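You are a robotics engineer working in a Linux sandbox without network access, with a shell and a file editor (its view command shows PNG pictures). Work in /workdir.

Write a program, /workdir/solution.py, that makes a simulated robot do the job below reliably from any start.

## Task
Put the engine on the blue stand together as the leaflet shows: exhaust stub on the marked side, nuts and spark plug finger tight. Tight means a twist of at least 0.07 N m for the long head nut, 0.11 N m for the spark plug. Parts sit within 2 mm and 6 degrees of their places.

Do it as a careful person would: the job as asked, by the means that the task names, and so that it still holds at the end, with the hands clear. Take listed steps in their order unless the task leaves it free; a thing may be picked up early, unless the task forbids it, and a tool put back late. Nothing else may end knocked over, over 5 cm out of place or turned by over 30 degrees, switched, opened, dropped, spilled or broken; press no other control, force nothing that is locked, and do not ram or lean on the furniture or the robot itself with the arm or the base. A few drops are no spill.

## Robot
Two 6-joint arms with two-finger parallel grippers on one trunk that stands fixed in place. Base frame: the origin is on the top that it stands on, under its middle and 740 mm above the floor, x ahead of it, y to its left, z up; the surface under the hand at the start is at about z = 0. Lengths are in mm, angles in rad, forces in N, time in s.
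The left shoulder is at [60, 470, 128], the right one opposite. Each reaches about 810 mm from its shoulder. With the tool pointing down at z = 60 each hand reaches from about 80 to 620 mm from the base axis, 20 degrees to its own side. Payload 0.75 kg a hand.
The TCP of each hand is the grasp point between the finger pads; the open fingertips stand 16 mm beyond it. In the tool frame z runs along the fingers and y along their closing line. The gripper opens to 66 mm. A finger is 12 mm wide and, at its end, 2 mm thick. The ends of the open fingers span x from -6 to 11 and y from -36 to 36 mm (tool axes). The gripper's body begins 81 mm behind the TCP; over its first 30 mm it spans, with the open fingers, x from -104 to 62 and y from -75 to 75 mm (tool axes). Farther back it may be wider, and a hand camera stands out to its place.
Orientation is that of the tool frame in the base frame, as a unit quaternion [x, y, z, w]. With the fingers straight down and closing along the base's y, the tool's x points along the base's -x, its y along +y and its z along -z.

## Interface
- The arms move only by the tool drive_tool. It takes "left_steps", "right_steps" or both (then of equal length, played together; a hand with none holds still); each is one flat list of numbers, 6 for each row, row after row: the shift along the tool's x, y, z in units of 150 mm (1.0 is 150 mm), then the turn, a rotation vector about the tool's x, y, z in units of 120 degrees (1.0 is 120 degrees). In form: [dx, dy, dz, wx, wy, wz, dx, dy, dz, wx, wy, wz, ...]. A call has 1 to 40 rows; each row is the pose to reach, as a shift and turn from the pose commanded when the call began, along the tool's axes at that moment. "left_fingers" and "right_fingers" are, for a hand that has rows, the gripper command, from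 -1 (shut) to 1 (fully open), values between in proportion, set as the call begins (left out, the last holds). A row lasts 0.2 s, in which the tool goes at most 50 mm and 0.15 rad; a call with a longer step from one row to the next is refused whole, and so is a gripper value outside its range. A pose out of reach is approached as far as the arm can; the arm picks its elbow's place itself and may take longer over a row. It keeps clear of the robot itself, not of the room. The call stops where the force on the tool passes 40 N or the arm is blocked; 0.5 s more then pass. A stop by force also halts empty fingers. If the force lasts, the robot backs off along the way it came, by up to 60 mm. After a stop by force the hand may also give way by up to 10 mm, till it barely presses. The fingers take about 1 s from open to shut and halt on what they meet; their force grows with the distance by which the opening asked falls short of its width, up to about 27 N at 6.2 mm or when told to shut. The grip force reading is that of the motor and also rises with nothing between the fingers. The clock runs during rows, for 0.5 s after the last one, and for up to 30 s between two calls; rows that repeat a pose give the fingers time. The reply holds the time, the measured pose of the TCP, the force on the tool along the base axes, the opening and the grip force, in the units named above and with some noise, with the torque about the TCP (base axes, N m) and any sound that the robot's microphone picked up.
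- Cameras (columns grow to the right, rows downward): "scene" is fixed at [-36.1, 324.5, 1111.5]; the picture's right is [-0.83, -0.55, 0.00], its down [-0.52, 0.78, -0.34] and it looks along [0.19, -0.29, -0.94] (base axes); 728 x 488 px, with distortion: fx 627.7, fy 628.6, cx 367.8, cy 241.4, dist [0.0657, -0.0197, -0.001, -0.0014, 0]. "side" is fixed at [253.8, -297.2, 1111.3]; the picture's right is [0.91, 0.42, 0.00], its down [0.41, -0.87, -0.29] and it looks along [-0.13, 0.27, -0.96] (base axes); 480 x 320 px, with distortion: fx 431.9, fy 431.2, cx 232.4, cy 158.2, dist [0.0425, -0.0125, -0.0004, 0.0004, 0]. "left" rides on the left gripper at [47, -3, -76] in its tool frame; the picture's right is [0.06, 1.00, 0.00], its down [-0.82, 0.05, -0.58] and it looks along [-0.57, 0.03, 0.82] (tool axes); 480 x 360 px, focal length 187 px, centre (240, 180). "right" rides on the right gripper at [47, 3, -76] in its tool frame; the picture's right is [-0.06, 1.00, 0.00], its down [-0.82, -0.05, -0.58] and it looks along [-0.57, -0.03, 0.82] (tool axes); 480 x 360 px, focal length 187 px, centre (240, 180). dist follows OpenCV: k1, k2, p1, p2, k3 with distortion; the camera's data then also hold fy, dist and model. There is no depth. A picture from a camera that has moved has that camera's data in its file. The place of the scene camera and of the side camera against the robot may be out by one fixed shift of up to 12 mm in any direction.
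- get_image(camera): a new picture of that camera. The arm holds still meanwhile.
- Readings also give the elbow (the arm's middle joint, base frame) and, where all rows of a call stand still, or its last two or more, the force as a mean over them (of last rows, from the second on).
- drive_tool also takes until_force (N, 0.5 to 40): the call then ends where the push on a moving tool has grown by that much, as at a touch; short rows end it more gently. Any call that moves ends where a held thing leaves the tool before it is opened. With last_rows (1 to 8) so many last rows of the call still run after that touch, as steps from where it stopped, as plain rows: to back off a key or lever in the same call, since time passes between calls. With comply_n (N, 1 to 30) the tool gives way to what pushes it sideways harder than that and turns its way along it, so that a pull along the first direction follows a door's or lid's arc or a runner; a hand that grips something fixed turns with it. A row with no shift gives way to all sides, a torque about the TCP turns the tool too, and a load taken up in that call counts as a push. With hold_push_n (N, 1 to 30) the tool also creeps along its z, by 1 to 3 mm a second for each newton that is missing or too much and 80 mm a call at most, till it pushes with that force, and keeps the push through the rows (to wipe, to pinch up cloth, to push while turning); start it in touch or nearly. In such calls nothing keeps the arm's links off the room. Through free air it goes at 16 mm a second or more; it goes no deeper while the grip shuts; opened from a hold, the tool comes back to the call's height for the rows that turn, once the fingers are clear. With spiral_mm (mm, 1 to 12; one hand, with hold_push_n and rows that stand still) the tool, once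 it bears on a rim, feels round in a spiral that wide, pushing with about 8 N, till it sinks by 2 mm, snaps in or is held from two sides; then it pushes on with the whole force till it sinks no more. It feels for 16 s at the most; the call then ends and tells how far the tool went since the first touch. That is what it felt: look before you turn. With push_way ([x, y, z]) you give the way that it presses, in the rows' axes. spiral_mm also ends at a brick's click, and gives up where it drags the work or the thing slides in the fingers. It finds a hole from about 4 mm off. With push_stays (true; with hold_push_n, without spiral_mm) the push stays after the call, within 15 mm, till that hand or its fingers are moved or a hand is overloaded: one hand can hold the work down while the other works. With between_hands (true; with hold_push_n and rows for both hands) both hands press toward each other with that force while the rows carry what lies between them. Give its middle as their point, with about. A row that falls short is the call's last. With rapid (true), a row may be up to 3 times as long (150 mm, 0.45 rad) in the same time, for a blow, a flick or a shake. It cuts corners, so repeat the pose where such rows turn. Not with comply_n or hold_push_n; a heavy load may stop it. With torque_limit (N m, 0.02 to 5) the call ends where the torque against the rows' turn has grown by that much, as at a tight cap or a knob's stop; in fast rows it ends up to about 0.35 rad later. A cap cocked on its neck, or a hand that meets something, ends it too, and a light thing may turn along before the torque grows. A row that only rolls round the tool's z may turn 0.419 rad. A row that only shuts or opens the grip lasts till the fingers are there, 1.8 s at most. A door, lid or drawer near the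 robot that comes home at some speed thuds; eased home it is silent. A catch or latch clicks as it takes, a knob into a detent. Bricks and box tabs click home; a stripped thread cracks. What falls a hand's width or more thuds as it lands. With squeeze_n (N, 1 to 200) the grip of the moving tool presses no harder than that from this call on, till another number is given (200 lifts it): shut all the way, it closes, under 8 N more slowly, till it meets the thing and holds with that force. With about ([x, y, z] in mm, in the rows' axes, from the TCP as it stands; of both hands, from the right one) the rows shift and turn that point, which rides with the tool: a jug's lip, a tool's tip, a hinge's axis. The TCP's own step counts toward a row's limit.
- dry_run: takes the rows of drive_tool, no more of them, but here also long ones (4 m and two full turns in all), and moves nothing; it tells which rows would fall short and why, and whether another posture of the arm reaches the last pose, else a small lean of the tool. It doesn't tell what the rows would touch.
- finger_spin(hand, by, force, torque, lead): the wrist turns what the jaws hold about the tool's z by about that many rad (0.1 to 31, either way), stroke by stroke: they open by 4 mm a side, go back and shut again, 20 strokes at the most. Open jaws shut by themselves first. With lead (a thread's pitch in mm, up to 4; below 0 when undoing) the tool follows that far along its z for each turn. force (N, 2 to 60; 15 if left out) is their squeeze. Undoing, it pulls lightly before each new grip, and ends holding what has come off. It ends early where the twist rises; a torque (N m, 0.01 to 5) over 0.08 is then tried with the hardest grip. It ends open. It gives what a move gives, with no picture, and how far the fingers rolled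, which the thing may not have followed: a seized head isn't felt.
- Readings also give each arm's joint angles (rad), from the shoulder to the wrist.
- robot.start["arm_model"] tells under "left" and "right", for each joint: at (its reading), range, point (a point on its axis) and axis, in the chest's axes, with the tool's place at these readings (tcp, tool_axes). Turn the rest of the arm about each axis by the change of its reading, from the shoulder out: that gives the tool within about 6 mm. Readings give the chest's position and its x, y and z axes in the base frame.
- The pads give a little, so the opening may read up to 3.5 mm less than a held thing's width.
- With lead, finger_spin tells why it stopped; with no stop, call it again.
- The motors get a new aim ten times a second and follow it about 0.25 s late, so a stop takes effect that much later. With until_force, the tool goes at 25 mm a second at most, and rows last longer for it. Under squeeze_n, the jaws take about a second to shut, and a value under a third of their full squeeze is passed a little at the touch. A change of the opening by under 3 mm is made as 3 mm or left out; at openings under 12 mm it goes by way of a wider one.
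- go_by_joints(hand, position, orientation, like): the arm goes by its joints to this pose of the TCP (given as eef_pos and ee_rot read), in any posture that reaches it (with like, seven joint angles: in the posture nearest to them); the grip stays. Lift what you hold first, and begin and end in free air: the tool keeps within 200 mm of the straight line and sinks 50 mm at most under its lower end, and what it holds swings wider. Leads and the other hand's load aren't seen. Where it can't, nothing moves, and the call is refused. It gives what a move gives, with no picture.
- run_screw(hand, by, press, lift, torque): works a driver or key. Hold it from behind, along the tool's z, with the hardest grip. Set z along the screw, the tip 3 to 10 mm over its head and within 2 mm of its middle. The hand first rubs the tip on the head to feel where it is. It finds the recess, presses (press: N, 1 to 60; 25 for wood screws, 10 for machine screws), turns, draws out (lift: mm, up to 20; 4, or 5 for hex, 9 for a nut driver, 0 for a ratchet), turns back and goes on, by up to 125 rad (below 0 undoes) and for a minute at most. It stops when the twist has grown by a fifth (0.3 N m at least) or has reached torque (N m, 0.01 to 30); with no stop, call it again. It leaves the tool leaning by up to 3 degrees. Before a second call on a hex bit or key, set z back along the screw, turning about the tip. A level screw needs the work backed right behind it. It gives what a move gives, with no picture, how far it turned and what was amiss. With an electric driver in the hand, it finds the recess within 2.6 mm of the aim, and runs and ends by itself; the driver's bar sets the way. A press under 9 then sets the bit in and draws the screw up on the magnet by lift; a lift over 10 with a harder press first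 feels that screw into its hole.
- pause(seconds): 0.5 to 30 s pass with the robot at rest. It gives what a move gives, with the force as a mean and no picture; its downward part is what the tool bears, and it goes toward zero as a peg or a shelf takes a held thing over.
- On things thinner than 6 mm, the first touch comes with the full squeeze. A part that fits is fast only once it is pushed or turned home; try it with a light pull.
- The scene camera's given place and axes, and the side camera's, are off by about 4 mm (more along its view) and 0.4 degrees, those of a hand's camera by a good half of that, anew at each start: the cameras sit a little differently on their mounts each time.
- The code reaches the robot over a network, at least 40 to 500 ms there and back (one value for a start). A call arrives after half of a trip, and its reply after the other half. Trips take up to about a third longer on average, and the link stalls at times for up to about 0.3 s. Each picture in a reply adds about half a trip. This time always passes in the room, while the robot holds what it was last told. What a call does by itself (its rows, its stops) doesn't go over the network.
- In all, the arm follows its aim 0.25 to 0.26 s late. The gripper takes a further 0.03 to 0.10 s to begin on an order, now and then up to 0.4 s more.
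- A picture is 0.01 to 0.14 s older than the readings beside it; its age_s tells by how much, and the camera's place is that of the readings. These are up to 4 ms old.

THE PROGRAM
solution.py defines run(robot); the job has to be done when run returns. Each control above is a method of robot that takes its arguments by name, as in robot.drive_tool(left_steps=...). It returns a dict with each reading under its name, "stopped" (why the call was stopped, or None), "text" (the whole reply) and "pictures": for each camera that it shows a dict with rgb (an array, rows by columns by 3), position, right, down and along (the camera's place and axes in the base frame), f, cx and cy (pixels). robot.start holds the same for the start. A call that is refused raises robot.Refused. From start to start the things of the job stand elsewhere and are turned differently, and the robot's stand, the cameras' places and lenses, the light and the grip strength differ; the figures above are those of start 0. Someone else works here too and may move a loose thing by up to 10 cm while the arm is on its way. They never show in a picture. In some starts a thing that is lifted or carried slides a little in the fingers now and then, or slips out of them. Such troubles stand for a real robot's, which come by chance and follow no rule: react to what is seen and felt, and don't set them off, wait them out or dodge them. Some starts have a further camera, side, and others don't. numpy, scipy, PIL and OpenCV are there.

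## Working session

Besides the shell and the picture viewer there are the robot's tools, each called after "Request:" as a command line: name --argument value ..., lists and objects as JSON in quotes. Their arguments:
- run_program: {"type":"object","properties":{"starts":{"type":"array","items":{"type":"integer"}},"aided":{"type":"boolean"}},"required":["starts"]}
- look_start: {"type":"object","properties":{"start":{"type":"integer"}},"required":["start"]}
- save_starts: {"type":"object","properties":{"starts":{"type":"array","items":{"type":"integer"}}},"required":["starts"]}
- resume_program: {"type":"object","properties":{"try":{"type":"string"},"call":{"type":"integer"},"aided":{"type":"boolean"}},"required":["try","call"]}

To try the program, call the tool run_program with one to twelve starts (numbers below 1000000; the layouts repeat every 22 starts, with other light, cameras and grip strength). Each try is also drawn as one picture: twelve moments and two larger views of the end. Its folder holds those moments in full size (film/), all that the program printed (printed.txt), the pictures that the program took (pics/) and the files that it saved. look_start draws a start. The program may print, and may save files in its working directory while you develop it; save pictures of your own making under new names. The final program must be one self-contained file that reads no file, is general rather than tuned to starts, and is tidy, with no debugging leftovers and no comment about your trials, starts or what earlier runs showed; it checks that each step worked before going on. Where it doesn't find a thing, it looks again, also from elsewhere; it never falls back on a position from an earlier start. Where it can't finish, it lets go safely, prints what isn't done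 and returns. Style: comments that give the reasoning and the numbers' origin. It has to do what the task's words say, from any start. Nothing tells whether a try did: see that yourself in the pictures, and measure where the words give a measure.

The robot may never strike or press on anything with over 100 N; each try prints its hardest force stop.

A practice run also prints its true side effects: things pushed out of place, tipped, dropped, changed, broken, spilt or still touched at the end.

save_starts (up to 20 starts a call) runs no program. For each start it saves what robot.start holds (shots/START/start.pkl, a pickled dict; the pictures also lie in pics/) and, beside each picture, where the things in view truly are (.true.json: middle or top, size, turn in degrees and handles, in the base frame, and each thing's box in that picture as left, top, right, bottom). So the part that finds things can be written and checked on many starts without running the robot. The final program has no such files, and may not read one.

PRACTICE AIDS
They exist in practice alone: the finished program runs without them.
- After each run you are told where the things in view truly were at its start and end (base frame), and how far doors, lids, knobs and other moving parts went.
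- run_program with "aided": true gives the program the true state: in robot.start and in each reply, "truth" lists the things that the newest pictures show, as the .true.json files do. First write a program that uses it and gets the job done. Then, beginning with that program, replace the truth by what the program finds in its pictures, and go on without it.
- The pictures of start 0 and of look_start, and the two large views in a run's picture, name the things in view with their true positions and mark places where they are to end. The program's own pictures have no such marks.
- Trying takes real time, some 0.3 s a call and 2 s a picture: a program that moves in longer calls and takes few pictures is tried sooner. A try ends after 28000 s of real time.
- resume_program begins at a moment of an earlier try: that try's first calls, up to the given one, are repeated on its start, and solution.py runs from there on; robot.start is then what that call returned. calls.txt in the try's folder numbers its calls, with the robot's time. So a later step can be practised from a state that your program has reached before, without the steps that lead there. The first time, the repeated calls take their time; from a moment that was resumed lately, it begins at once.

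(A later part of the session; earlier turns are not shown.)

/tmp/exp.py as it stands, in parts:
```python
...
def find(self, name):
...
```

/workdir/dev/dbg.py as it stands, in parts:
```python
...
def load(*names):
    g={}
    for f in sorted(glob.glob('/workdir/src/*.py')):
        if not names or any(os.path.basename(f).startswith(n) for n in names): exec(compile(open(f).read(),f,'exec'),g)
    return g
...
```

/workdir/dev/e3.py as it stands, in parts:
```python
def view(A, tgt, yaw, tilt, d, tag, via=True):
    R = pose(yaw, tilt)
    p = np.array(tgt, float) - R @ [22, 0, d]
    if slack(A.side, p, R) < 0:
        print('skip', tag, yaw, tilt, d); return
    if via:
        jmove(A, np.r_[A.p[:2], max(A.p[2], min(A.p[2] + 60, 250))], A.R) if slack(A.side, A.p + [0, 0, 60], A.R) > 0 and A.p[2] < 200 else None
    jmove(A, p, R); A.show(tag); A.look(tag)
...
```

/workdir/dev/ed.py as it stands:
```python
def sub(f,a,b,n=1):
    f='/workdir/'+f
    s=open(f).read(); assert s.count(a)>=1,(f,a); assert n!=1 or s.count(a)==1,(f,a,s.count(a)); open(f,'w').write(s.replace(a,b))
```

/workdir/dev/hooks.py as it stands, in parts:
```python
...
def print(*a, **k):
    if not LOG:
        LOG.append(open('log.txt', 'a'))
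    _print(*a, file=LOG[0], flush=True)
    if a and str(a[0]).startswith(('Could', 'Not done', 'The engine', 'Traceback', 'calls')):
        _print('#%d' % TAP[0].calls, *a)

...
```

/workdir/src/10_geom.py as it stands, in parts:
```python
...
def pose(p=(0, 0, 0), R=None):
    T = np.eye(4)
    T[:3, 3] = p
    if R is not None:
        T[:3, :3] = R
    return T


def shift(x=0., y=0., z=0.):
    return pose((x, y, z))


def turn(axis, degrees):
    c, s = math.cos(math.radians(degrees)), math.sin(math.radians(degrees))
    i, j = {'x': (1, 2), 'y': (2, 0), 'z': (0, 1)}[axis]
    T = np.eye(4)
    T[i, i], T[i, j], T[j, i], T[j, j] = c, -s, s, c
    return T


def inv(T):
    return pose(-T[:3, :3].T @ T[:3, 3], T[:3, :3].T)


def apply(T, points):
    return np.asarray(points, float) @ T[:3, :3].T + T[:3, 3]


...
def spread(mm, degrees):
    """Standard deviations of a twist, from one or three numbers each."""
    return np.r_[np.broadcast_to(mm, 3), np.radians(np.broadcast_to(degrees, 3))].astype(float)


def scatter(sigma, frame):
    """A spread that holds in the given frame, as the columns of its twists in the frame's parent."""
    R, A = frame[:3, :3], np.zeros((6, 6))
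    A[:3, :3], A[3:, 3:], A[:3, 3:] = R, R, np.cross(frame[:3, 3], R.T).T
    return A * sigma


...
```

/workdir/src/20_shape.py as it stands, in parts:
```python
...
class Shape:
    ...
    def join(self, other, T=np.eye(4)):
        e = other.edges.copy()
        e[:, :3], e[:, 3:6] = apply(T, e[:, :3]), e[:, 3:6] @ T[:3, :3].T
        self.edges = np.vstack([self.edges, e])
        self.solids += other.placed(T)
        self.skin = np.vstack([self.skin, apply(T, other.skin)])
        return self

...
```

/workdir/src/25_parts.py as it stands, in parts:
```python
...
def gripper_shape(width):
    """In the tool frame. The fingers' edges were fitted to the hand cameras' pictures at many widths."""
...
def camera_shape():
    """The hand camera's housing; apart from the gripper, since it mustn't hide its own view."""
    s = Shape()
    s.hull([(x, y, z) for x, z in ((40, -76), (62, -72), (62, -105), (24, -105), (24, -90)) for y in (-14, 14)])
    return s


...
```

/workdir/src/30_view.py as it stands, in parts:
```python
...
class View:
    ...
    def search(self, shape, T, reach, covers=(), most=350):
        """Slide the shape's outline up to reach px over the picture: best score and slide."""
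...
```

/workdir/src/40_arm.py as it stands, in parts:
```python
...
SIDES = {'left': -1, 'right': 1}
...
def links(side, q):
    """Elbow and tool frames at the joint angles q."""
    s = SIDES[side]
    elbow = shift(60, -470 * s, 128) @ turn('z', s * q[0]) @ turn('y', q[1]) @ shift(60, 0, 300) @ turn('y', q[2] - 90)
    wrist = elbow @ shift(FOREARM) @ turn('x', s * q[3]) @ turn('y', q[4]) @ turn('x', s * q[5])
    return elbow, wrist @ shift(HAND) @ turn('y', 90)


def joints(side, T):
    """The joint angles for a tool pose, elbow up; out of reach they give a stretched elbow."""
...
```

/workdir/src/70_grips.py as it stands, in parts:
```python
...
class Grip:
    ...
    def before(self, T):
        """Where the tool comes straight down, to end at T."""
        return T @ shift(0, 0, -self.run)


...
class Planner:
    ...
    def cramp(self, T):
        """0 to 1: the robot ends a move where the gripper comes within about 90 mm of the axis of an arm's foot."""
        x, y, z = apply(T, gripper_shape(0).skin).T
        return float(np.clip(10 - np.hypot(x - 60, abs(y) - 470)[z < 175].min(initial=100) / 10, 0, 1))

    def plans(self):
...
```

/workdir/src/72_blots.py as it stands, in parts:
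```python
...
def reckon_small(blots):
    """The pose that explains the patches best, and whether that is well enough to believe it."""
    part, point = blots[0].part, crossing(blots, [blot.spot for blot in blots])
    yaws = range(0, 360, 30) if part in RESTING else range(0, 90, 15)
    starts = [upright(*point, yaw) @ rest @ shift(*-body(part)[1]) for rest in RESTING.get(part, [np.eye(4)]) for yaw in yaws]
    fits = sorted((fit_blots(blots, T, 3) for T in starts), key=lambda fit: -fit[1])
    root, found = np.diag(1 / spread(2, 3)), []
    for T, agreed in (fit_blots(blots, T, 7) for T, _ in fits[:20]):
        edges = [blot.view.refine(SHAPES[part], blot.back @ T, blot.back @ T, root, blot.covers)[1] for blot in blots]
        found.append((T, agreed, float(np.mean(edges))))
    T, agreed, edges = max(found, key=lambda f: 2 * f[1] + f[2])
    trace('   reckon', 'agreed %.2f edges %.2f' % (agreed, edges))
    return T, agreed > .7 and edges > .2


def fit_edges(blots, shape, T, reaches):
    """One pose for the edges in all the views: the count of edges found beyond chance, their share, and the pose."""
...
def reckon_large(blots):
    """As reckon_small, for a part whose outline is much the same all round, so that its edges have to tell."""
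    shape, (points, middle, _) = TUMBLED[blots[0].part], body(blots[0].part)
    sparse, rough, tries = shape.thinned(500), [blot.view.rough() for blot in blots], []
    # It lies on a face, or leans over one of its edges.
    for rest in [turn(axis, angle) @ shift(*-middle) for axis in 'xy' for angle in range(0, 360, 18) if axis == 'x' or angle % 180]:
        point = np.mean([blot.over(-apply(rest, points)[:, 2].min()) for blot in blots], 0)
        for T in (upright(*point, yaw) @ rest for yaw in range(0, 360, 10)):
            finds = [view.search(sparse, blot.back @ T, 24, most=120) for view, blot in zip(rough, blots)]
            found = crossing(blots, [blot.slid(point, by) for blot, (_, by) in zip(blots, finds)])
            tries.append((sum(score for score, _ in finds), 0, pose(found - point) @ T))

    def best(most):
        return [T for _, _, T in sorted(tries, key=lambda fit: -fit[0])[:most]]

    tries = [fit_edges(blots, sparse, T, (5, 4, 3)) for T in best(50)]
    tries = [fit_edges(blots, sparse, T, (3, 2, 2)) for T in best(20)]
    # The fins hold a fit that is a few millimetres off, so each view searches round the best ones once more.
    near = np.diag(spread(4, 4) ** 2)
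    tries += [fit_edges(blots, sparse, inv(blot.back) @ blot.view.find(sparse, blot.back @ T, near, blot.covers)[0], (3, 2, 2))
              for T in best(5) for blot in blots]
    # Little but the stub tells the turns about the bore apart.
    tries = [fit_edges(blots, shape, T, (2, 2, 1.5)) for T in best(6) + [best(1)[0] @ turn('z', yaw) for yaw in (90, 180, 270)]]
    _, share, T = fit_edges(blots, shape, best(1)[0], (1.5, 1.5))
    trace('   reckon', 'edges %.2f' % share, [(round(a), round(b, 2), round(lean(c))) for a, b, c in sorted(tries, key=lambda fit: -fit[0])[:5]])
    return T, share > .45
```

View /workdir/v/a.png

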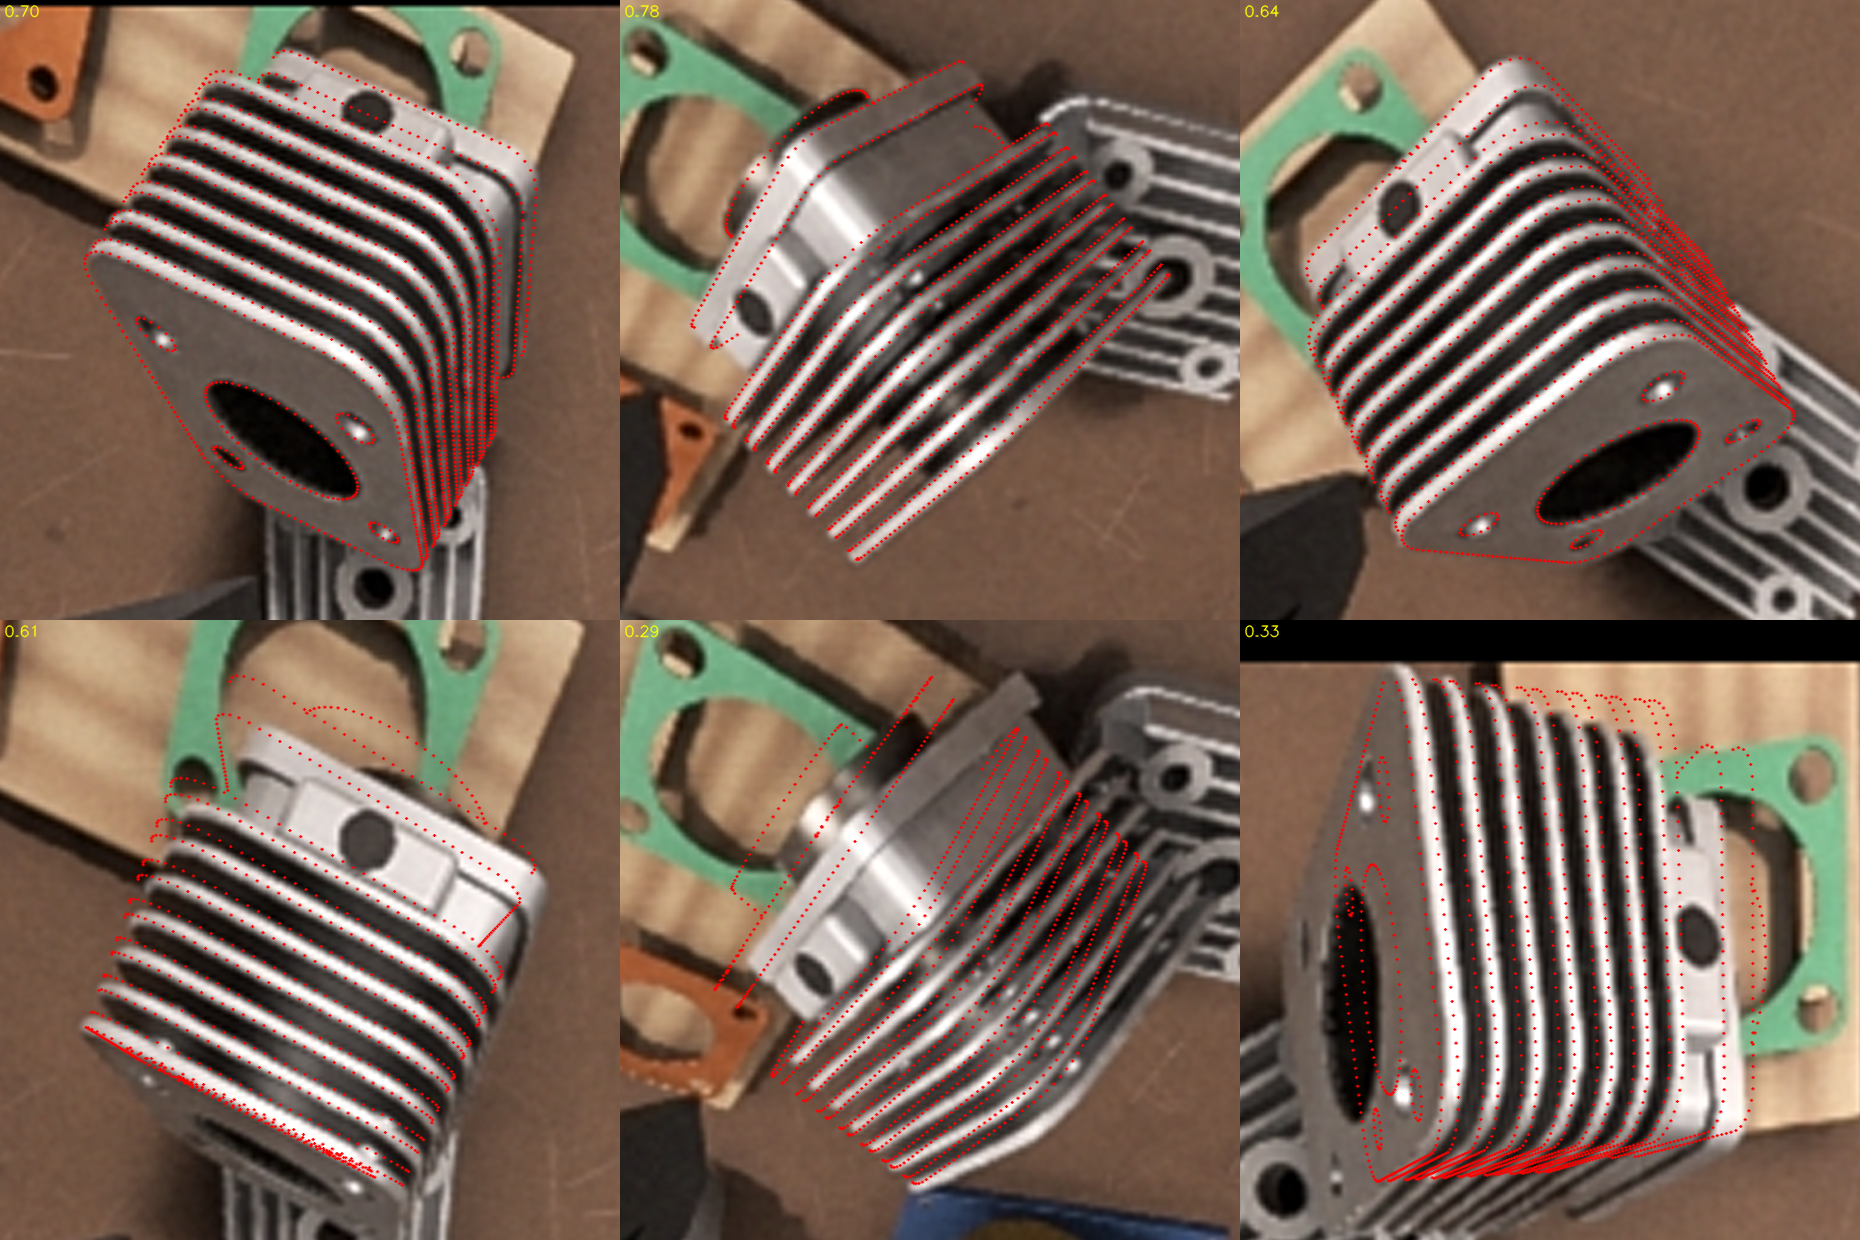

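```bash
cd /workdir; cat > /tmp/e1.py <<'EOF'
from ed import sub
sub('src/72_blots.py', """    # The fins hold a fit that is a few millimetres off, so each view searches round the best ones once more.
    near = np.diag(spread(4, 4) ** 2)
    tries += [fit_edges(blots, sparse, inv(blot.back) @ blot.view.find(sparse, blot.back @ T, near, blot.covers)[0], (3, 2, 2))
              for T in best(5) for blot in blots]
""", """    # The fins hold a fit that is a few millimetres off, so each view searches round the best ones, more and more widely.
    for width in (4, 7, 10):
        ways = scatter(spread(width, width), shift(*-middle))
        starts = [inv(blot.back) @ blot.view.find(sparse, blot.back @ T, ways @ ways.T, blot.covers)[0] for T in best(4) for blot in blots]
        tries += [fit_edges(blots, sparse, fit_edges(blots, sparse, T, (4, 3, 3))[2], (3, 2, 2)) for T in starts]
        if max(share for _, share, _ in tries) > .55:
            break
""")
EOF
PYTHONPATH=dev python3 /tmp/e1.py; grep -n "def scatter" -A8 src/10_geom.py; grep -n "scatter(" src/*.py | cut -c1-200
```

```text
82:def scatter(sigma, frame):
83-    """A spread that holds in the given frame, as the columns of its twists in the frame's parent."""
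84-    R, A = frame[:3, :3], np.zeros((6, 6))
85-    A[:3, :3], A[3:, 3:], A[:3, 3:] = R, R, np.cross(frame[:3, 3], R.T).T
86-    return A * sigma
87-
88-
89-def level_spread(T, mm, degrees):
90-    """The spread of a thing at T that may slide and turn on a level top, in its own frame."""
src/10_geom.py:82:def scatter(sigma, frame):
src/10_geom.py:91:    return scatter(spread((mm, mm, 0), (0, 0, degrees)), pose(R=T[:3, :3].T))
src/72_blots.py:119:        ways = scatter(spread(width, width), shift(*-middle))
src/75_scout.py:209:            world.put(name, 'bench', T, scatter(spread((5, 5, .7), 4) if radius > 20 else spread((2, 2, .7), (1, 1, 8)), inv(T) @ pose(apply(T, middle))))
src/80_fit.py:100:        self.world.loosen(self.name, scatter(spread((.6 * mm, .3 * mm, mm), (degrees / 2, degrees, degrees / 2)), pinch))
src/80_fit.py:101:        if (share := self.look(jump=scatter(spread((1.2, .4, 3.5), (3, 7, 3)), pinch))) < .5 and self.grip.heavy:
src/80_fit.py:109:        ways, covers = scatter(spread(1.5, (2, 4, 2)), pinch), world.covers(hand.camera, [self.name])
```

```bash
cd /workdir; sed -i 's/ways = scatter(spread(width, width), shift(\*-middle))/ways = scatter(spread(width, width), shift(*middle))/' src/72_blots.py; cd dev; (python3 cy7.py 38/212 cylinder '(111,260,0)' 108 110 113; python3 cy7.py 38/205 cylinder '(308,400,0)' 84 87 89;) > /tmp/a1 & (python3 cy7.py 38/212 cylinder '(111,317,0)' 82 84 86 89 92; python3 cy7.py 38/205 cylinder '(329,478,0)' 61 63 66) > /tmp/a2; wait; cat /tmp/a1 /tmp/a2 | cut -c1-220
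```

```text
[(array([115., 242.,   0.]), np.float64(1.02)), (array([124., 172.,   0.]), np.float64(2.21)), (array([109., 217.,   0.]), np.float64(1.36))]
   reckon edges 0.68 [(522, np.float64(0.69), 64), (522, np.float64(0.69), 64), (515, np.float64(0.69), 63), (507, np.float64(0.68), 63), (483, np.float64(0.61), 63)]
[114.  255.3  57. ] 63.37420896269729 [0.33 0.91 0.24] [ 0.8  -0.41  0.45] True 73.21597027778625
[(array([317., 470.,   0.]), np.float64(0.97)), (array([320., 457.,   0.]), np.float64(0.7)), (array([328., 468.,   0.]), np.float64(1.06))]
   reckon edges 0.72 [(683, np.float64(0.72), 179), (575, np.float64(0.65), 179), (401, np.float64(0.54), 176), (336, np.float64(0.53), 180), (306, np.float64(0.48), 180)]
[336.7 442.5  40.2] 179.3552037907288 [ 1.   -0.    0.01] [ 0.01 -0.01 -1.  ] True 41.13982439041138
[(array([105., 219.,   0.]), np.float64(1.25)), (array([114., 256.,   0.]), np.float64(0.49)), (array([100., 192.,   0.]), np.float64(1.1)), (array([115., 225.,   0.]), np.float64(1.01))]
   reckon edges 0.67 [(631, np.float64(0.68), 63), (619, np.float64(0.67), 63), (605, np.float64(0.65), 63), (220, np.float64(0.42), 63), (185, np.float64(0.41), 63)]
[114.3 256.2  58. ] 63.07116518736567 [0.34 0.91 0.24] [ 0.79 -0.41  0.45] True 55.16549253463745
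[(array([321., 455.,   0.]), np.float64(0.92)), (array([311., 445.,   0.]), np.float64(0.86)), (array([321., 457.,   0.]), np.float64(0.74))]
   reckon edges 0.65 [(632, np.float64(0.65), 180), (630, np.float64(0.65), 180), (630, np.float64(0.65), 180), (630, np.float64(0.65), 180), (629, np.float64(0.65), 180)]
[336.4 442.9  41.6] 179.54950937193718 [1.   0.   0.01] [ 0.01 -0.   -1.  ] True 40.271390199661255
```

```bash
cd /workdir; grep -n -E "Could not|reckon|inspect|blot|chaos|found|plan|taken|take miss|risen|hovering" runs/038_start202/log.txt | cut -c1-210 | head -70
```

```text
52:plan cylinder left crankcase [ 0.    0.   -9.75] lean 0 drop 0.0 merit 3.42 slant 20 20 (0, 33, 78)
58:Could not put on a cylinder: the cylinder is not where it was.
71:   blot cylinder scene camera [291.95 288.51   0.  ]
78:   reckon edges 0.82 [(704, np.float64(0.83), 2), (695, np.float64(0.82), 2), (671, np.float64(0.78), 2), (670, np.float64(0.78), 2), (670, np.float64(0.78), 2)]
79:   inspect cylinder [291.95 288.51   0.  ] 3 True (array([269.2 , 276.05,  39.51]), 1.8230512065240663)
81:== inspected cylinder True [268.31 276.63  38.75] lean 0 truth ([271.0, 276.0, 39.0], 'tilt', 0, 'yaw', -72.0, 'z', [0.0, 78.0], 'back', 0) call 38
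82:== found cylinder bench [268.31 276.63  38.75] lean 0 truth ([271.0, 276.0, 39.0], 'tilt', 0, 'yaw', -72.0, 'z', [0.0, 78.0], 'back', 0) call 38
92:plan cylinder left crankcase [ 0.    0.   -9.75] lean 0 drop 0.0 merit 3.42 slant 20 20 (0, 33, 78)
100:take miss [-1.66  0.33  0.82]
103:== taken cylinder pinch 26.1 [268.95 273.32  38.89] lean 0 truth ([271.0, 273.0, 39.0], 'tilt', 0, 'yaw', -69.0, 'z', [0.0, 78.0], 'back', 0) call 51
108:== chaos drop cylinder ('cylinder', 0.6) [273.07 190.82 247.14]
112:Could not put on a cylinder: the cylinder is not where it was.
123:   blot cylinder scene camera [350.76 391.22   0.  ]
130:   reckon edges 0.69 [(590, np.float64(0.68), 179), (511, np.float64(0.64), 179), (511, np.float64(0.64), 179), (456, np.float64(0.61), 178), (418, np.float64(0.59), 179)]
131:   inspect cylinder [350.76 391.22   0.  ] 3 True (array([363.45, 389.06,  39.58]), 179.4235635066795)
133:== inspected cylinder True [364.46 389.5   42.58] lean 179 truth ([366.0, 388.0, 39.0], 'tilt', 180, 'yaw', -18.0, 'z', [0.0, 78.0], 'back', 0) call 69
134:== found cylinder bench [364.46 389.5   42.58] lean 179 truth ([366.0, 388.0, 39.0], 'tilt', 180, 'yaw', -18.0, 'z', [0.0, 78.0], 'back', 0) call 69
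136:plan cylinder left bench [290.   278.03  71.87] lean 112 drop 0.0 merit -4.94 slant 9 68 (0, 0, -4)
144:take miss [-1.24  0.48  0.41]
147:== taken cylinder pinch 45.1 [364.64 388.34  41.32] lean 180 truth ([366.0, 388.0, 39.0], 'tilt', 180, 'yaw', -18.0, 'z', [0.0, 78.0], 'back', 0) call 78
149:== risen cylinder 45.1 [362.27 389.51  75.82] lean 179 truth ([364.0, 388.0, 74.0], 'tilt', 179, 'yaw', -18.0, 'z', [35.0, 113.0], 'back', 0) call 80
151:== hovering cylinder 45.1 [290.76 240.77  96.88] lean 113 truth ([283.0, 241.0, 97.0], 'tilt', 112, 'yaw', 163.0, 'z', [32.0, 161.0], 'back', 0) call 83
154:replan [-5.21 -0.37  2.14 -0.2  19.04 -0.  ] 0
170:   reckon edges 0.80 [(661, np.float64(0.8), 90), (661, np.float64(0.8), 90), (486, np.float64(0.78), 90), (404, np.float64(0.66), 90), (372, np.float64(0.7), 88)]
171:   inspect cylinder [294.11 241.35   0.  ] 3 True (array([285.32, 260.79,  51.34]), 90.51660590132565)
173:== inspected cylinder True [285.91 259.62  51.89] lean 90 truth ([287.0, 259.0, 51.0], 'tilt', 90, 'yaw', -164.0, 'z', [0.0, 102.0], 'back', 0) call 99
175:plan cylinder left bench [227.5  235.67   0.  ] lean 0 drop 0.0 merit -3.05 slant 30 60 (-22, 0, 48)
183:take miss [-1.76  1.45  0.23]
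186:== taken cylinder pinch 20.6 [286.29 260.73  52.7 ] lean 90 truth ([288.0, 259.0, 51.0], 'tilt', 90, 'yaw', -165.0, 'z', [0.0, 102.0], 'back', 0) call 109
188:== risen cylinder 20.5 [286.68 260.2   88.76] lean 90 truth ([286.0, 266.0, 84.0], 'tilt', 100, 'yaw', -167.0, 'z', [27.0, 142.0], 'back', 0) call 111
191:Could not put on a cylinder: the left arm was stopped: stopped in row 3 (left hand): the held thing left the tool; the commanded pose is now the measured one.
193:    self.hand.go(self.goal(self.plan.seat.hover))
205:   blot cylinder scene camera [215.84 281.13   0.  ]
212:   reckon edges 0.80 [(637, np.float64(0.81), 92), (636, np.float64(0.8), 92), (566, np.float64(0.75), 92), (565, np.float64(0.75), 92), (453, np.float64(0.66), 92)]
213:   inspect cylinder [215.84 281.13   0.  ] 3 True (array([203.63, 275.83,  35.83]), 91.94041424311368)
215:== inspected cylinder True [204.   274.86  37.07] lean 92 truth ([205.0, 273.0, 35.0], 'tilt', 90, 'yaw', 65.0, 'z', [0.0, 70.0], 'back', 0) call 127
216:== found cylinder bench [204.   274.86  37.07] lean 92 truth ([205.0, 273.0, 35.0], 'tilt', 90, 'yaw', 65.0, 'z', [0.0, 70.0], 'back', 0) call 127
218:plan cylinder left bench [175. 261.  35.] lean 90 drop 0.0 merit -3.17 slant 2 0 (0, 55.5, 35)
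226:take miss [-0.24  1.01 -1.24]
229:== taken cylinder pinch 45.0 [204.21 275.14  36.36] lean 90 truth ([205.0, 274.0, 35.0], 'tilt', 88, 'yaw', 67.0, 'z', [-1.0, 72.0], 'back', 0) call 136
231:== risen cylinder 45.0 [203.79 277.31  74.29] lean 91 truth ([204.0, 276.0, 74.0], 'tilt', 88, 'yaw', 46.0, 'z', [37.0, 110.0], 'back', 0) call 138
233:== hovering cylinder 45.0 [168.84 300.88  73.26] lean 90 truth ([170.0, 303.0, 73.0], 'tilt', 87, 'yaw', -88.0, 'z', [36.0, 110.0], 'back', 0) call 141
249:   reckon edges 0.77 [(666, np.float64(0.77), 91), (590, np.float64(0.69), 91), (588, np.float64(0.69), 91), (321, np.float64(0.62), 90), (283, np.float64(0.52), 91)]
250:   inspect cylinder [169.46 298.84   0.  ] 3 True (array([170.17, 300.95,  36.03]), 91.15123319605657)
252:== inspected cylinder True [170.64 300.65  36.94] lean 92 truth ([172.0, 302.0, 35.0], 'tilt', 90, 'yaw', -91.0, 'z', [0.0, 70.0], 'back', 0) call 156
254:plan cylinder left bench [172.5  244.33   0.  ] lean 0 drop 0.0 merit -0.45 slant 52 40 (0, 33.0, 78)
264:take miss [ 24.12   1.84 -46.72]
271:take miss [ 18.84  -1.75 -54.17]
278:take miss [ 18.25  -2.66 -55.35]
285:take miss [ 17.25  -2.7  -58.29]
292:take miss [ 15.64  -4.6  -60.91]
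296:Could not put on a cylinder: the fingers did not get round the cylinder.
309:plan cylinder left bench [170. 245.   0.] lean 0 drop 0.0 merit -0.43 slant 51 40 (0, 33.0, 78)
319:take miss [-19.5   -0.24 -42.3 ]
326:take miss [-15.3    3.15 -49.59]
333:take miss [-14.72   1.49 -50.83]
340:take miss [-13.67   1.41 -51.76]
347:take miss [-13.53   1.21 -50.55]
351:Could not put on a cylinder: the fingers did not get round the cylinder.
364:plan cylinder left bench [172.5  244.33   0.  ] lean 0 drop 0.0 merit -0.43 slant 51 40 (0, 33.0, 78)
374:take miss [ 23.1    1.45 -45.01]
381:take miss [ 17.31  -2.83 -55.85]
388:take miss [ 15.    -4.62 -57.77]
395:take miss [ 15.24  -3.89 -58.69]
402:take miss [ 14.97  -3.71 -61.32]
406:Could not put on a cylinder: the fingers did not get round the cylinder.
```

```bash
cd /workdir; sed -n 254,296p runs/038_start202/log.txt | cut -c1-220
```

```text
plan cylinder left bench [172.5  244.33   0.  ] lean 0 drop 0.0 merit -0.45 slant 52 40 (0, 33.0, 78)
   #157 t605 l fingers 40.0 -> 39.8 force 0.1 moved [-0.9  1.  -0.3]
   #159 t614 l n34 by [ 44.1  116.96 -70.18] miss [0.1  1.44 0.18] dq [-0.17 -0.16 -0.2  -0.45  0.08  0.16] F [1.8 0.1 1.3]
   #160 see l cylinder 0.70 moved [-2.1  -1.51  0.88 -0.02  0.68  0.43]
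   #161 drive_tool: {} None | left hand out of reach, approached as far as the arm can: row 6 (row 6: the arm would meet the robot's body; short by 6.0 mm and 0.0 rad)
   #161 t618 l n7 by [ -3.16  -1.7  -66.1 ] miss [-0.44 -0.5  15.5 ] dq [ 0.1  -4.29 -1.2  -1.44  3.54  4.58] F [0.5 0.1 1. ]
   #162 see l cylinder 0.61 moved [-1.33  0.29 -0.08  0.07  0.41  0.38]
   #163 drive_tool: {'until_force': 8} None | left hand out of reach, approached as far as the arm can: row 1 (row 1: the arm would meet the robot's body; short by 23.0 mm and 0.017 rad)
   #163 t621 l n14 by [  0.25 -22.06 -47.86] miss [-0.85 22.06 46.96] dq [ -8.52 -13.36  -3.89 -12.37  13.76  12.45] F [0.9 0.8 1.3]
   #164 see l cylinder 0.63 moved [-0.48 -0.37  0.51 -0.13  0.15  0.06]
take miss [ 24.12   1.84 -46.72]
   #165 t625 l n3 by [ 0.09 22.03 17.11] miss [-1.99 -1.93 -2.31] dq [ 0.55 -0.05  0.54  0.11 -0.58  0.02] F [-0.1 -0.5 -2.6]
   #166 t626 l n2 by [ 0.31  0.05 11.89] miss [-1.41 -1.05 -3.19] dq [ 0.02  0.27  0.68  0.22 -0.67 -0.63] F [-0.9 -0.9 -1.5]
   #167 see l cylinder 0.72 moved [-1.08 -0.25  0.43  0.07  0.25  0.06]
   #168 drive_tool: {'until_force': 8} None | left hand out of reach, approached as far as the arm can: row 2 (row 2: the arm would meet the robot's body; short by 25.0 mm and 0.017 rad)
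   #168 t630 l n14 by [  3.25 -40.86 -70.79] miss [ 3.15 30.76 47.59] dq [-11.23 -12.41  -4.86 -13.62  14.79  10.84] F [0.9 0.9 2. ]
   #169 see l cylinder 0.68 moved [-0.94  0.15  0.55 -0.04  0.22 -0.01]
take miss [ 18.84  -1.75 -54.17]
   #170 t634 l n3 by [-0.11 21.96 17.19] miss [-3.39 -2.36 -1.89] dq [ 0.56 -0.05  0.54 -0.14 -0.19  0.47] F [-0.7 -1.2 -1.6]
   #171 t636 l n2 by [ 0.3   0.05 11.89] miss [-1.1  -0.65 -0.79] dq [ 0.06 -0.11  0.27 -0.   -0.12  0.29] F [-0.9  0.6 -2.2]
   #172 see l cylinder 0.74 moved [-0.54 -0.4   0.42 -0.04  0.14  0.04]
   #173 drive_tool: {'until_force': 8} None | left hand out of reach, approached as far as the arm can: row 2 (row 2: the arm would meet the robot's body; short by 25.0 mm and 0.017 rad)
   #173 t640 l n14 by [  1.11 -49.76 -73.91] miss [ 4.19 32.06 47.81] dq [-11.2  -11.84  -5.43 -14.04  15.06  11.22] F [0.5 1.  1.2]
   #174 see l cylinder 0.68 moved [-1.01  0.29  0.58 -0.    0.22  0.01]
take miss [ 18.25  -2.66 -55.35]
   #175 t644 l n3 by [ 0.18 21.91 17.25] miss [-4.28 -2.01 -3.55] dq [-0.17  0.55  0.93  0.03 -0.22 -0.95] F [ 0.3 -1.4 -2.7]
   #176 t646 l n2 by [ 0.29  0.05 11.88] miss [-4.49 -1.45 -4.08] dq [-0.3   0.39  1.03 -0.13 -0.32 -1.21] F [ 0.1 -1.6 -2.7]
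   #177 see l cylinder 0.71 moved [-0.76 -0.29  0.28  0.05  0.16  0.01]
   #178 drive_tool: {'until_force': 8} None | left hand out of reach, approached as far as the arm can: row 2 (row 2: the arm would meet the robot's body; short by 26.0 mm and 0.017 rad)
   #178 t650 l n14 by [  4.03 -50.56 -69.52] miss [ 4.37 34.66 48.92] dq [-12.6  -11.26  -5.67 -14.36  16.06  10.35] F [-0.4  0.9  0.8]
   #179 see l cylinder 0.71 moved [-0.82  0.32  0.46 -0.11  0.18 -0.  ]
take miss [ 17.25  -2.7  -58.29]
   #180 t654 l n3 by [ 0.16 22.09 17.02] miss [-2.86 -1.69 -1.92] dq [ 0.06  0.05  0.62  0.   -0.17 -0.53] F [-0.2 -2.3 -1.5]
   #181 t655 l n2 by [ 0.29  0.05 11.88] miss [-2.99 -0.65 -2.38] dq [-0.29  0.14  0.64 -0.17 -0.12 -1.12] F [-0.6 -0.5 -1.2]
   #182 see l cylinder 0.72 moved [-0.69 -0.44  0.71  0.07  0.16  0.01]
   #183 drive_tool: {'until_force': 8} None | left hand out of reach, approached as far as the arm can: row 2 (row 2: the arm would meet the robot's body; short by 29.0 mm and 0.017 rad)
   #183 t660 l n14 by [  1.01 -54.2  -73.57] miss [ 6.39 37.4  49.47] dq [-13.32 -11.14  -6.01 -14.56  16.21   9.79] F [0.1 1.7 1.2]
   #184 see l cylinder 0.70 moved [-0.63  0.26  0.26 -0.19  0.15  0.  ]
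take miss [ 15.64  -4.6  -60.91]
   #185 t664 l n3 by [-0.04 22.03 17.1 ] miss [-3.96 -1.03 -2.2 ] dq [-0.24  0.35  0.59 -0.3   0.13 -0.42] F [ 0.1 -0.6 -2.5]
   #186 t665 l n2 by [ 0.28  0.05 11.88] miss [-3.48 -1.15 -2.48] dq [-0.24  0.24  0.7  -0.15 -0.05 -0.76] F [ 0.2 -1.1 -2.1]
   #187 see l cylinder 0.75 moved [-0.57 -0.35  0.4   0.08  0.13 -0.  ]
Could not put on a cylinder: the fingers did not get round the cylinder.
```

```bash
cd /workdir; cat src/40_arm.py | sed -n 1,181p; grep -l "meet the robot" runs/*/log.txt runs/*/printed.txt 2>/dev/null | tr '\n' ' '
```

```text
# ------------------------------------------------------------------ the arms
# Link sizes and joint ranges are those of robot.start["arm_model"].

SIDES = {'left': -1, 'right': 1}
DOWN = turn('y', 180)
UPPER_ARM, FOREARM, HAND = math.hypot(60, 300), 300., 200.
ELBOW_BEND = math.degrees(math.atan2(60, 300))
# The robot won't swing an arm past 76.3 degrees toward its mast. The other limits leave room for the
# lead against friction and keep off the stretched elbow and the straight wrist.
LOWEST = np.array([-60, -95, 22, -170, 10, -173])
HIGHEST = np.array([75.6, 66, 174, 170, 124.5, 173])


def links(side, q):
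    """Elbow and tool frames at the joint angles q."""
    s = SIDES[side]
    elbow = shift(60, -470 * s, 128) @ turn('z', s * q[0]) @ turn('y', q[1]) @ shift(60, 0, 300) @ turn('y', q[2] - 90)
    wrist = elbow @ shift(FOREARM) @ turn('x', s * q[3]) @ turn('y', q[4]) @ turn('x', s * q[5])
    return elbow, wrist @ shift(HAND) @ turn('y', 90)


def joints(side, T):
    """The joint angles for a tool pose, elbow up; out of reach they give a stretched elbow."""
    s = SIDES[side]
    w = T[:3, 3] - HAND * T[:3, 2] - (60, -470 * s, 128)
    bend = math.acos(np.clip((w @ w - UPPER_ARM ** 2 - FOREARM ** 2) / (2 * UPPER_ARM * FOREARM), -1, 1))
    rise = math.atan2(math.hypot(w[0], w[1]), w[2]) - math.atan2(FOREARM * math.sin(bend), UPPER_ARM + FOREARM * math.cos(bend))
    swing, rise, bend = np.degrees([math.atan2(w[1], w[0]), rise, bend])
    M = (turn('z', swing) @ turn('y', rise + bend - 90)).T[:3, :3] @ (T @ turn('y', -90))[:3, :3]
    wrist = np.degrees([s * math.atan2(M[1, 0], -M[2, 0]), math.acos(np.clip(M[0, 0], -1, 1)), s * math.atan2(M[0, 1], M[0, 2])])
    return np.r_[s * swing, rise - ELBOW_BEND, bend + ELBOW_BEND, wrist]


def slack(q):
    """Degrees to the nearest limit."""
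    return float(min((q - LOWEST).min(), (HIGHEST - q).min()))


def paced(side, path, mm=34., degrees=5.7):
    """A path of joint angles cut into rows of even length, without its start."""
    path = np.vstack([np.linspace(a, b, 2 + int(abs(b - a).max() / 3), endpoint=False) for a, b in zip(path, path[1:])] + [path[-1]])
    tools = [links(side, q)[1] for q in path]
    rows = np.cumsum([0] + [max(np.divide(gap(a, b), (mm, degrees))) + 1e-9 for a, b in zip(tools, tools[1:])])
    marks = np.linspace(0, rows[-1], 1 + math.ceil(rows[-1]))[1:]
    return np.stack([np.interp(marks, rows, joint) for joint in path.T], 1)


def burden(q):
    """Shoulder and elbow sag and rub in step with the levers of what they carry; 1 at middle reach."""
    upper, fore = np.radians([q[1], q[1] + q[2]])
    reach = 60 * math.cos(upper) + 300 * math.sin(upper) + FOREARM * math.sin(fore)
    return np.array([1, max(.4, (reach + 40) / 370), max(.5, math.sin(fore)), 1, 1, 1])


def jacobian(side, q):
    """The tool's twist in the base frame for one degree of each joint."""
    back = inv(links(side, q)[1])
    return np.stack([untwist(links(side, q + step)[1] @ back) / 1e-3 for step in np.eye(6) * 1e-3], 1)


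class Arm:
    """One arm as its motors know it.

    A joint comes to rest at its aim, plus a sag, less its friction in the way
    that it last moved. The rows count from the robot's own aim, which it never
    tells and which a stop changes. A Kalman filter learns all three from each
    move through free air.
    """

    # In degrees, from stepping the joints to and fro: the mean sag, how far it varies with the posture,
    # and how the joints scatter from call to call.
    SAG = np.array([0, .95, .6, 0, 0, 0])
    SAG_SPREAD = np.array([.15, .25, .25, .15, .2, .2])
    SCATTER = np.array([.1, .12, .16, .15, .17, .17])

    def __init__(self, robot, side):
        self.robot, self.side, self.squeeze = robot, side, 200
        self.read(robot.start)
        self.sag, self.friction = self.SAG, np.array([.3, .5, .42, .12, .1, .25])
        self.doubt = np.diag(np.r_[self.SAG_SPREAD, [.1] * 6, [0] * 6] ** 2)
        self.halt(.3)

    def read(self, reply):
        def get(name):
            return reply[self.side + '_' + name]
        self.reply, self.stopped = reply, reply['stopped'] or 'out of reach' in reply['text'] and 'out of reach'
        tool = pose(get('eef_pos'), Rotation.from_quat(get('ee_rot')).as_matrix())
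        self.q, self.width, self.force = joints(self.side, tool), get('grip_width'), np.array(get('contact_force'))
        self.twist = float(tool[:3, 2] @ get('torque'))

    def aim_for(self, q):
        return q - burden(q) * (self.sag - self.friction * self.way)

    def halt(self, degrees=.8):
        """A stop moves the robot's own aim to about where the arm is."""
        self.way, self.odd = np.zeros(6), False
        self.aim = self.aim_for(self.q)
        self.doubt[12:] = self.doubt[:, 12:] = 0
        self.distrust(degrees)

    def distrust(self, degrees):
        ways = jacobian(self.side, self.q) * degrees
        self.doubt[12:, 12:] += ways @ ways.T

    def send(self, aims, **options):
        """Drive through the aims, 20 rows a call so that no turn nears half a circle."""
        aims = np.vstack([paced(self.side, step, 45, 8) for step in zip([self.aim, *aims], aims)])
        for k in range(0, len(aims), 20):
            back = inv(links(self.side, self.aim)[1])
            rows = [untwist(back @ links(self.side, a)[1]) / spread(150, 120) for a in aims[k:k + 20]]
            self.read(self.robot.drive_tool(**{self.side + '_steps': np.ravel(rows).tolist()}, **options))
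            self.aim = aims[k:k + 20][-1]
            if self.stopped:
                self.halt()
                return False
        return True

    def drive(self, rows, dwell=1, free=True, **options):
        """Follow rows of joint readings; free says that nothing is expected to hold the arm back."""
        start, passed, aims = self.q, self.q, []
        for row in rows:
            # A joint changes its way once it has to go back by more than the readings' grain.
            moves = abs(row - passed) > .05
            self.way = np.where(moves, np.sign(row - passed), self.way)
            passed = np.where(moves, row, passed)
            aims.append(self.aim_for(row))
        done = self.send(np.array(aims + aims[-1:] * dwell), **options)
        if done and free:
            self.learn(rows[-1], abs(rows[-1] - start).max())
        return done

    def learn(self, goal, travel):
        keep = math.exp(-.02 - travel / 100)
        self.sag = self.SAG + keep * (self.sag - self.SAG)
        self.doubt[:6] *= keep
        self.doubt[:, :6] *= keep
        self.doubt[:12, :12] += np.diag(np.r_[(1 - keep ** 2) * self.SAG_SPREAD ** 2, [min(.04, .002 * travel) ** 2] * 6])
        load, miss = burden(goal), self.q - self.aim - burden(goal) * (self.sag - self.friction * self.way)
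        H = np.hstack([np.diag(load), np.diag(-load * self.way), np.linalg.inv(jacobian(self.side, self.aim))])
        # Near the stretched elbow, half a millimetre of reach is a large turn of three joints.
        stretch = np.array([0, .06, .12, 0, .06, 0]) / math.sin(math.radians(goal[2] - ELBOW_BEND) / 2)
        noise = np.diag(self.SCATTER ** 2 + stretch ** 2 + (self.way == 0) * (load * self.friction) ** 2)
        if miss @ np.linalg.solve(H @ self.doubt @ H.T + noise, miss) > 40:
            # Once, on a short way, the hand may have met something; else the robot's aim lies elsewhere.
            if travel < 15 and not self.odd:
                self.odd = True
                return
            self.distrust(abs(miss).max() / 2)
        gain = self.doubt @ H.T @ np.linalg.inv(H @ self.doubt @ H.T + noise)
        step, self.doubt, self.odd = gain @ miss, self.doubt - gain @ H @ self.doubt, False
        self.doubt = (self.doubt + self.doubt.T) / 2
        self.sag, self.friction = self.sag + step[:6], np.clip(self.friction + step[6:12], 0, 1.2)
        self.aim = self.aim + H[:, 12:] @ step[12:]

    def gripping(self):
        return self.reply[self.side + '_grasp_force'] > 5

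    def fingers(self, width, relax=False, squeeze=200):
        """The command runs from -1 (shut) to 1 (66 mm); a squeeze of 200 N means no limit.

        With relax, the joints drop their lead against friction, which would make them creep when shaken.
        """
        options = {self.side + '_fingers': float(np.clip(width / 33 - 1, -1, 1))}
        if squeeze != self.squeeze:
            options['squeeze_n'] = self.squeeze = squeeze
        if relax:
            self.way = np.zeros(6)
        self.send([self.aim_for(self.q) if relax else self.aim], **options)

    def roll(self, degrees, pace=23., **options):
        """Turn the tool about its own z with the last joint alone, which may go 24 degrees a row."""
        steps = np.linspace(0, degrees, 1 + math.ceil(abs(degrees) / pace))[1:]
        rows = [(0, 0, 0, 0, 0, step / 120) for step in [*steps, degrees]]
        before, sign = self.q[5], SIDES[self.side]
        self.read(self.robot.drive_tool(**{self.side + '_steps': np.ravel(rows).tolist()}, **options))
        self.way[5], self.aim = np.sign(degrees) * sign, self.aim + np.eye(6)[5] * degrees * sign
        if self.stopped:
            self.halt()
        return (self.q[5] - before) * sign
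runs/030_start111/log.txt runs/030_start122/log.txt runs/032_start217/log.txt runs/035_start203/log.txt runs/035_start217/log.txt runs/038_start202/log.txt runs/005_start0/printed.txt runs/006_start0/printed.txt runs/027_start45/printed.txt 
```

```bash
cd /workdir/dev; cat > body1.py <<'EOF'
from dbg import *
globals().update(load())
import re
np.set_printoptions(suppress=True,linewidth=200,precision=1)
def feats(side,q,w):
    elbow,T=links(side,q); P=apply(T,camera_shape().join(gripper_shape(round(w))).skin); s=-SIDES[side]
    r=np.hypot(P[:,0]-60,P[:,1]-470*s); out=[]
    for lo,hi in ((0,60),(60,120),(120,175),(175,240),(240,330)):
        m=(P[:,2]>=lo)&(P[:,2]<hi); out.append(r[m].min() if m.any() else 999)
    sh=shift(60,470*s,128)@turn('z',SIDES[side]*q[0])@turn('y',q[1]); U=apply(sh,np.linspace((0,0,0),(0,0,300),31))
    d=np.linalg.norm(P[:,None]-U[None],axis=2); i,j=np.unravel_index(d.argmin(),d.shape)
    mast=np.hypot(P[:,0],P[:,1]).min()
    return np.array(out),d.min(),j*10,apply(inv(T),P[i]),mast
if __name__=='__main__':
  for d in ('030_start111','030_start122','032_start217','035_start203','035_start217','038_start202','027_start45'):
    try: L=pickle.load(open('/workdir/runs/%s/calls.pkl'%d,'rb'))
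    except Exception as e: print(d,e); continue
    n=0
    for c,name,kw,r in L:
        if "meet the robot" in r['text']:
            side='left' if 'left_steps' in kw else 'right'
            T=pose(r[side+'_eef_pos'],Rotation.from_quat(r[side+'_ee_rot']).as_matrix()); q=joints(side,T)
            f=feats(side,q,r[side+'_grip_width']); n+=1
            if n<5: print(d,c,side,T[:3,3],q,'|',*f,re.search(r'short by [\d.]+',r['text']).group(0))
EOF
python3 body1.py
```

```text
030_start111 733 right [  45.8 -297.2   56.6] [  43.8   -3.8  152.2   44.4   73.9 -154.3] | [129.9  94.9  89.5 139.7 999. ] 89.6851984478772 0 [-24.  75. -81.] 260.7453883888096 short by 3.0
030_start122 88 left [ 19.3 319.1  32.7] [  70.   -17.9  156.2   32.1   57.8 -130.4] | [118.3  79.2  78.8 122.5 130.7] 79.5942682847589 0 [ -24.   -75.  -101.7] 245.20985920573978 short by 4.0
030_start122 99 left [ 29.5 320.5  32.7] [ 66.7 -17.3 155.7  30.6  58.9  48. ] | [119.   78.   77.3 122.6 133.5] 77.4962897432706 0 [ 24.   75.  -91.3] 248.10583730605717 short by 4.0
032_start217 140 left [188.   -9.  283.8] [ 75.4  38.5  19.8  -1.2 119.7 167.2] | [999.  999.  999.  999.  467.5] 193.23850670097116 300 [-114.   23. -126.] 110.25512626560538 short by 3.0
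032_start217 143 left [187.8  -8.8 283.8] [ 75.5  38.2  20.2  -1.2 119.5 167.1] | [999.  999.  999.  999.  467.2] 193.84602100193504 300 [-114.   23. -126.] 110.13477340686472 short by 13.0
035_start203 57 left [154.4 352.4  90.2] [ 52.6 -36.8 149.2  -1.1  66.2 -82.8] | [999.  103.3  73.4  72.5 112.7] 84.29936167391965 0 [ 24. -75. -81.] 271.2785373295376 short by 4.0
035_start203 62 left [156.2 349.8  89.1] [ 52.5 -36.3 149.1  -1.   65.3 -82.3] | [999.  106.1  75.6  74.5 113.8] 85.35424372434228 0 [ 24. -75. -81.] 269.79068585958044 short by 5.0
035_start203 67 left [154.9 350.8  90. ] [ 52.8 -36.4 149.   -1.1  66.  -82.7] | [999.  104.8  74.9  74.  114.2] 85.50179253154766 0 [ 24. -75. -81.] 270.006278484369 short by 3.0
035_start203 72 left [154.1 352.6  90.1] [ 52.7 -36.7 149.1  -1.2  66.4 -82.4] | [999.  102.9  73.2  72.4 113. ] 84.2354032912574 0 [ 24. -75. -81.] 270.86721716655785 short by 4.0
035_start217 170 left [191.4  -4.4 283.7] [ 75.8  39.6  17.7  -3.7 122.  166.6] | [999.  999.  999.  999.  464.9] 189.58465401799114 300 [-114.   23. -126.] 110.21693822607024 short by 3.0
038_start202 161 left [202.5 366.4  78. ] [-19.1 -20.3 158.5  49.4  72.1  41.5] | [999.   70.4  68.3 111.6 119.2] 68.44146587484096 0 [ -24.   75. -112.] 392.9316360779225 short by 6.0
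038_start202 163 left [201.9 366.4  77.1] [-19.1 -20.  158.6  49.4  72.   41.1] | [999.   70.   68.1 111.3 123.7] 68.11179357368171 0 [ -24.   75. -112.] 392.68893405106513 short by 23.0
038_start202 168 left [205.3 375.4  77.4] [-21.8 -19.1 157.6  47.8  72.9  39.8] | [999.   71.3  70.8 113.6 124. ] 70.85567943261097 0 [ -24.    75.  -101.7] 402.24077255137007 short by 25.0
038_start202 173 left [206.3 376.7  77.7] [-21.7 -18.6 157.   47.3  73.2  40.3] | [999.   72.9  72.7 116.3 127.5] 72.73085943716391 0 [ -24.    75.  -101.7] 403.90090250908486 short by 25.0
027_start45 773 right [  46.9 -300.9   56. ] [  43.3   -3.7  152.2   43.3   74.3 -154.8] | [127.   93.8  87.  137.1 999. ] 87.2401890853566 0 [-24.  75. -81.] 263.2006239415906 short by 5.0
027_start45 807 right [  47.9 -299.9   56. ] [  43.1   -3.7  152.1   43.5   74.1 -154.7] | [127.8  94.4  87.8 137.8 999. ] 87.98778026525477 0 [-24.  75. -81.] 263.32238436342055 short by 4.0
027_start45 841 right [  48.  -300.3   56.1] [  43.1   -3.5  151.9   43.3   74.4 -154.9] | [127.7  94.8  87.9 137.9 999. ] 88.09197556162648 0 [-24.  75. -81.] 263.17082252796405 short by 5.0
027_start45 875 right [  47.3 -299.4   56.8] [  43.3   -3.9  152.1   43.6   74.2 -154.2] | [128.1  94.3  88.2 138.6 999. ] 88.35243354924651 0 [-24.  75. -81.] 262.67767832694466 short by 4.0
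```

```bash
cd /workdir; cat > /tmp/e1.py <<'EOF'
from ed import sub
sub('src/70_grips.py', '''        """0 to 1: the robot ends a move where the gripper comes within about 90 mm of the axis of an arm's foot."""
        x, y, z = apply(T, gripper_shape(0).skin).T
        return float(np.clip(10 - np.hypot(x - 60, abs(y) - 470)[z < 175].min(initial=100) / 10, 0, 1))
''', '''        """The merit lost near an arm's foot: the robot ends a move where the gripper comes within 70 to 90 mm of its axis."""
        x, y, z = np.vstack([apply(U, gripper_shape(0).skin) for U in (T, self.grip.before(T))]).T
        return ((100 - np.hypot(x - 60, abs(y) - 470)[z < 175].min(initial=100)) / 12) ** 2
''')
sub('src/72_blots.py', '''    return T, agreed > .7 and edges > .2
''', '''    # The shade beside a bare post looks much like a washer, but reaches 0.57 of its edges at most.
    return T, agreed > .7 and edges > (.62 if part == 'washer' else .2)
''')
EOF
PYTHONPATH=dev python3 /tmp/e1.py; grep -h -B1 "inspect washer" runs/03[2-7]*/log.txt | grep -A1 reckon | cut -c1-150; cat dev/mk2.py; grep -n "plug" runs/038_start221/log.txt | grep -v " see " | cut -c1-200 | tail -22
```

```text
from mk import *
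job=job_at(sys.argv[1]); W=job.world; name=sys.argv[2]
seat=[s for s in SEATS if s.kind==name][0]
t=time.time(); 
for rnd in range(4):
    p=job.plan(seat)
    print(round(time.time()-t), p and (p.hand.side,p.grip.spot,p.seat.base,p.place[:3,3].round(),round(lean(p.place)),round(p.merit,2)),flush=True)
    if not p or p.seat is seat: break
    W.parent[name],W.value[name]='bench',fallen(name,p.place)
    print(' now lean',lean(W.where(name)))
393:== trouble Lost('the plug is not where it was') call 240   File "solution.py", line 2771, in g
401:== mark find plug 10 call 243 t 570.4 real 1181 cpu 175 01:23:43
403:   blot plug 10 scene camera [160.05 -77.76   0.  ]
411:   inspect plug 10 [160.05 -77.76   0.  ] 3 True (array([135.16, -65.3 ,  10.36]), 95.21440938825842)
413:== inspected plug 10 True [139.13 -69.32  11.34] lean 90 truth ([143.0, -71.0, 10.0], 'tilt', 90, 'yaw', -140.0, 'z', [-5.0, 26.0], 'back', 0) call 253
414:== found plug 10 bench [139.13 -69.32  11.34] lean 90 truth ([143.0, -71.0, 10.0], 'tilt', 90, 'yaw', -140.0, 'z', [-5.0, 26.0], 'back', 0) call 253
415:== mark fit plug 14 call 253 t 592.0 real 1213 cpu 184 01:24:14
416:Could not put on a plug: no hand reaches both the plug and its place.
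417:== trouble Trouble('no hand reaches both the plug and its place') call 253   File "solution.py", line 2616, in work
427:== mark fit plug 14 call 257 t 605.2 real 1228 cpu 190 01:24:30
428:Could not put on a plug: no hand reaches both the plug and its place.
429:== trouble Trouble('no hand reaches both the plug and its place') call 257   File "solution.py", line 2616, in work
439:== mark fit plug 14 call 261 t 614.4 real 1246 cpu 196 01:24:48
440:Could not put on a plug: no hand reaches both the plug and its place.
441:== trouble Trouble('no hand reaches both the plug and its place') call 261   File "solution.py", line 2616, in work
450:== mark fit plug 14 call 264 t 621.7 real 1264 cpu 202 01:25:06
451:Could not put on a plug: no hand reaches both the plug and its place.
452:== trouble Trouble('no hand reaches both the plug and its place') call 264   File "solution.py", line 2616, in work
461:== mark fit plug 14 call 267 t 628.8 real 1275 cpu 208 01:25:17
462:Could not put on a plug: no hand reaches both the plug and its place.
463:== trouble Trouble('no hand reaches both the plug and its place') call 267   File "solution.py", line 2616, in work
472:== chaos gives up plug 10 call 270
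```

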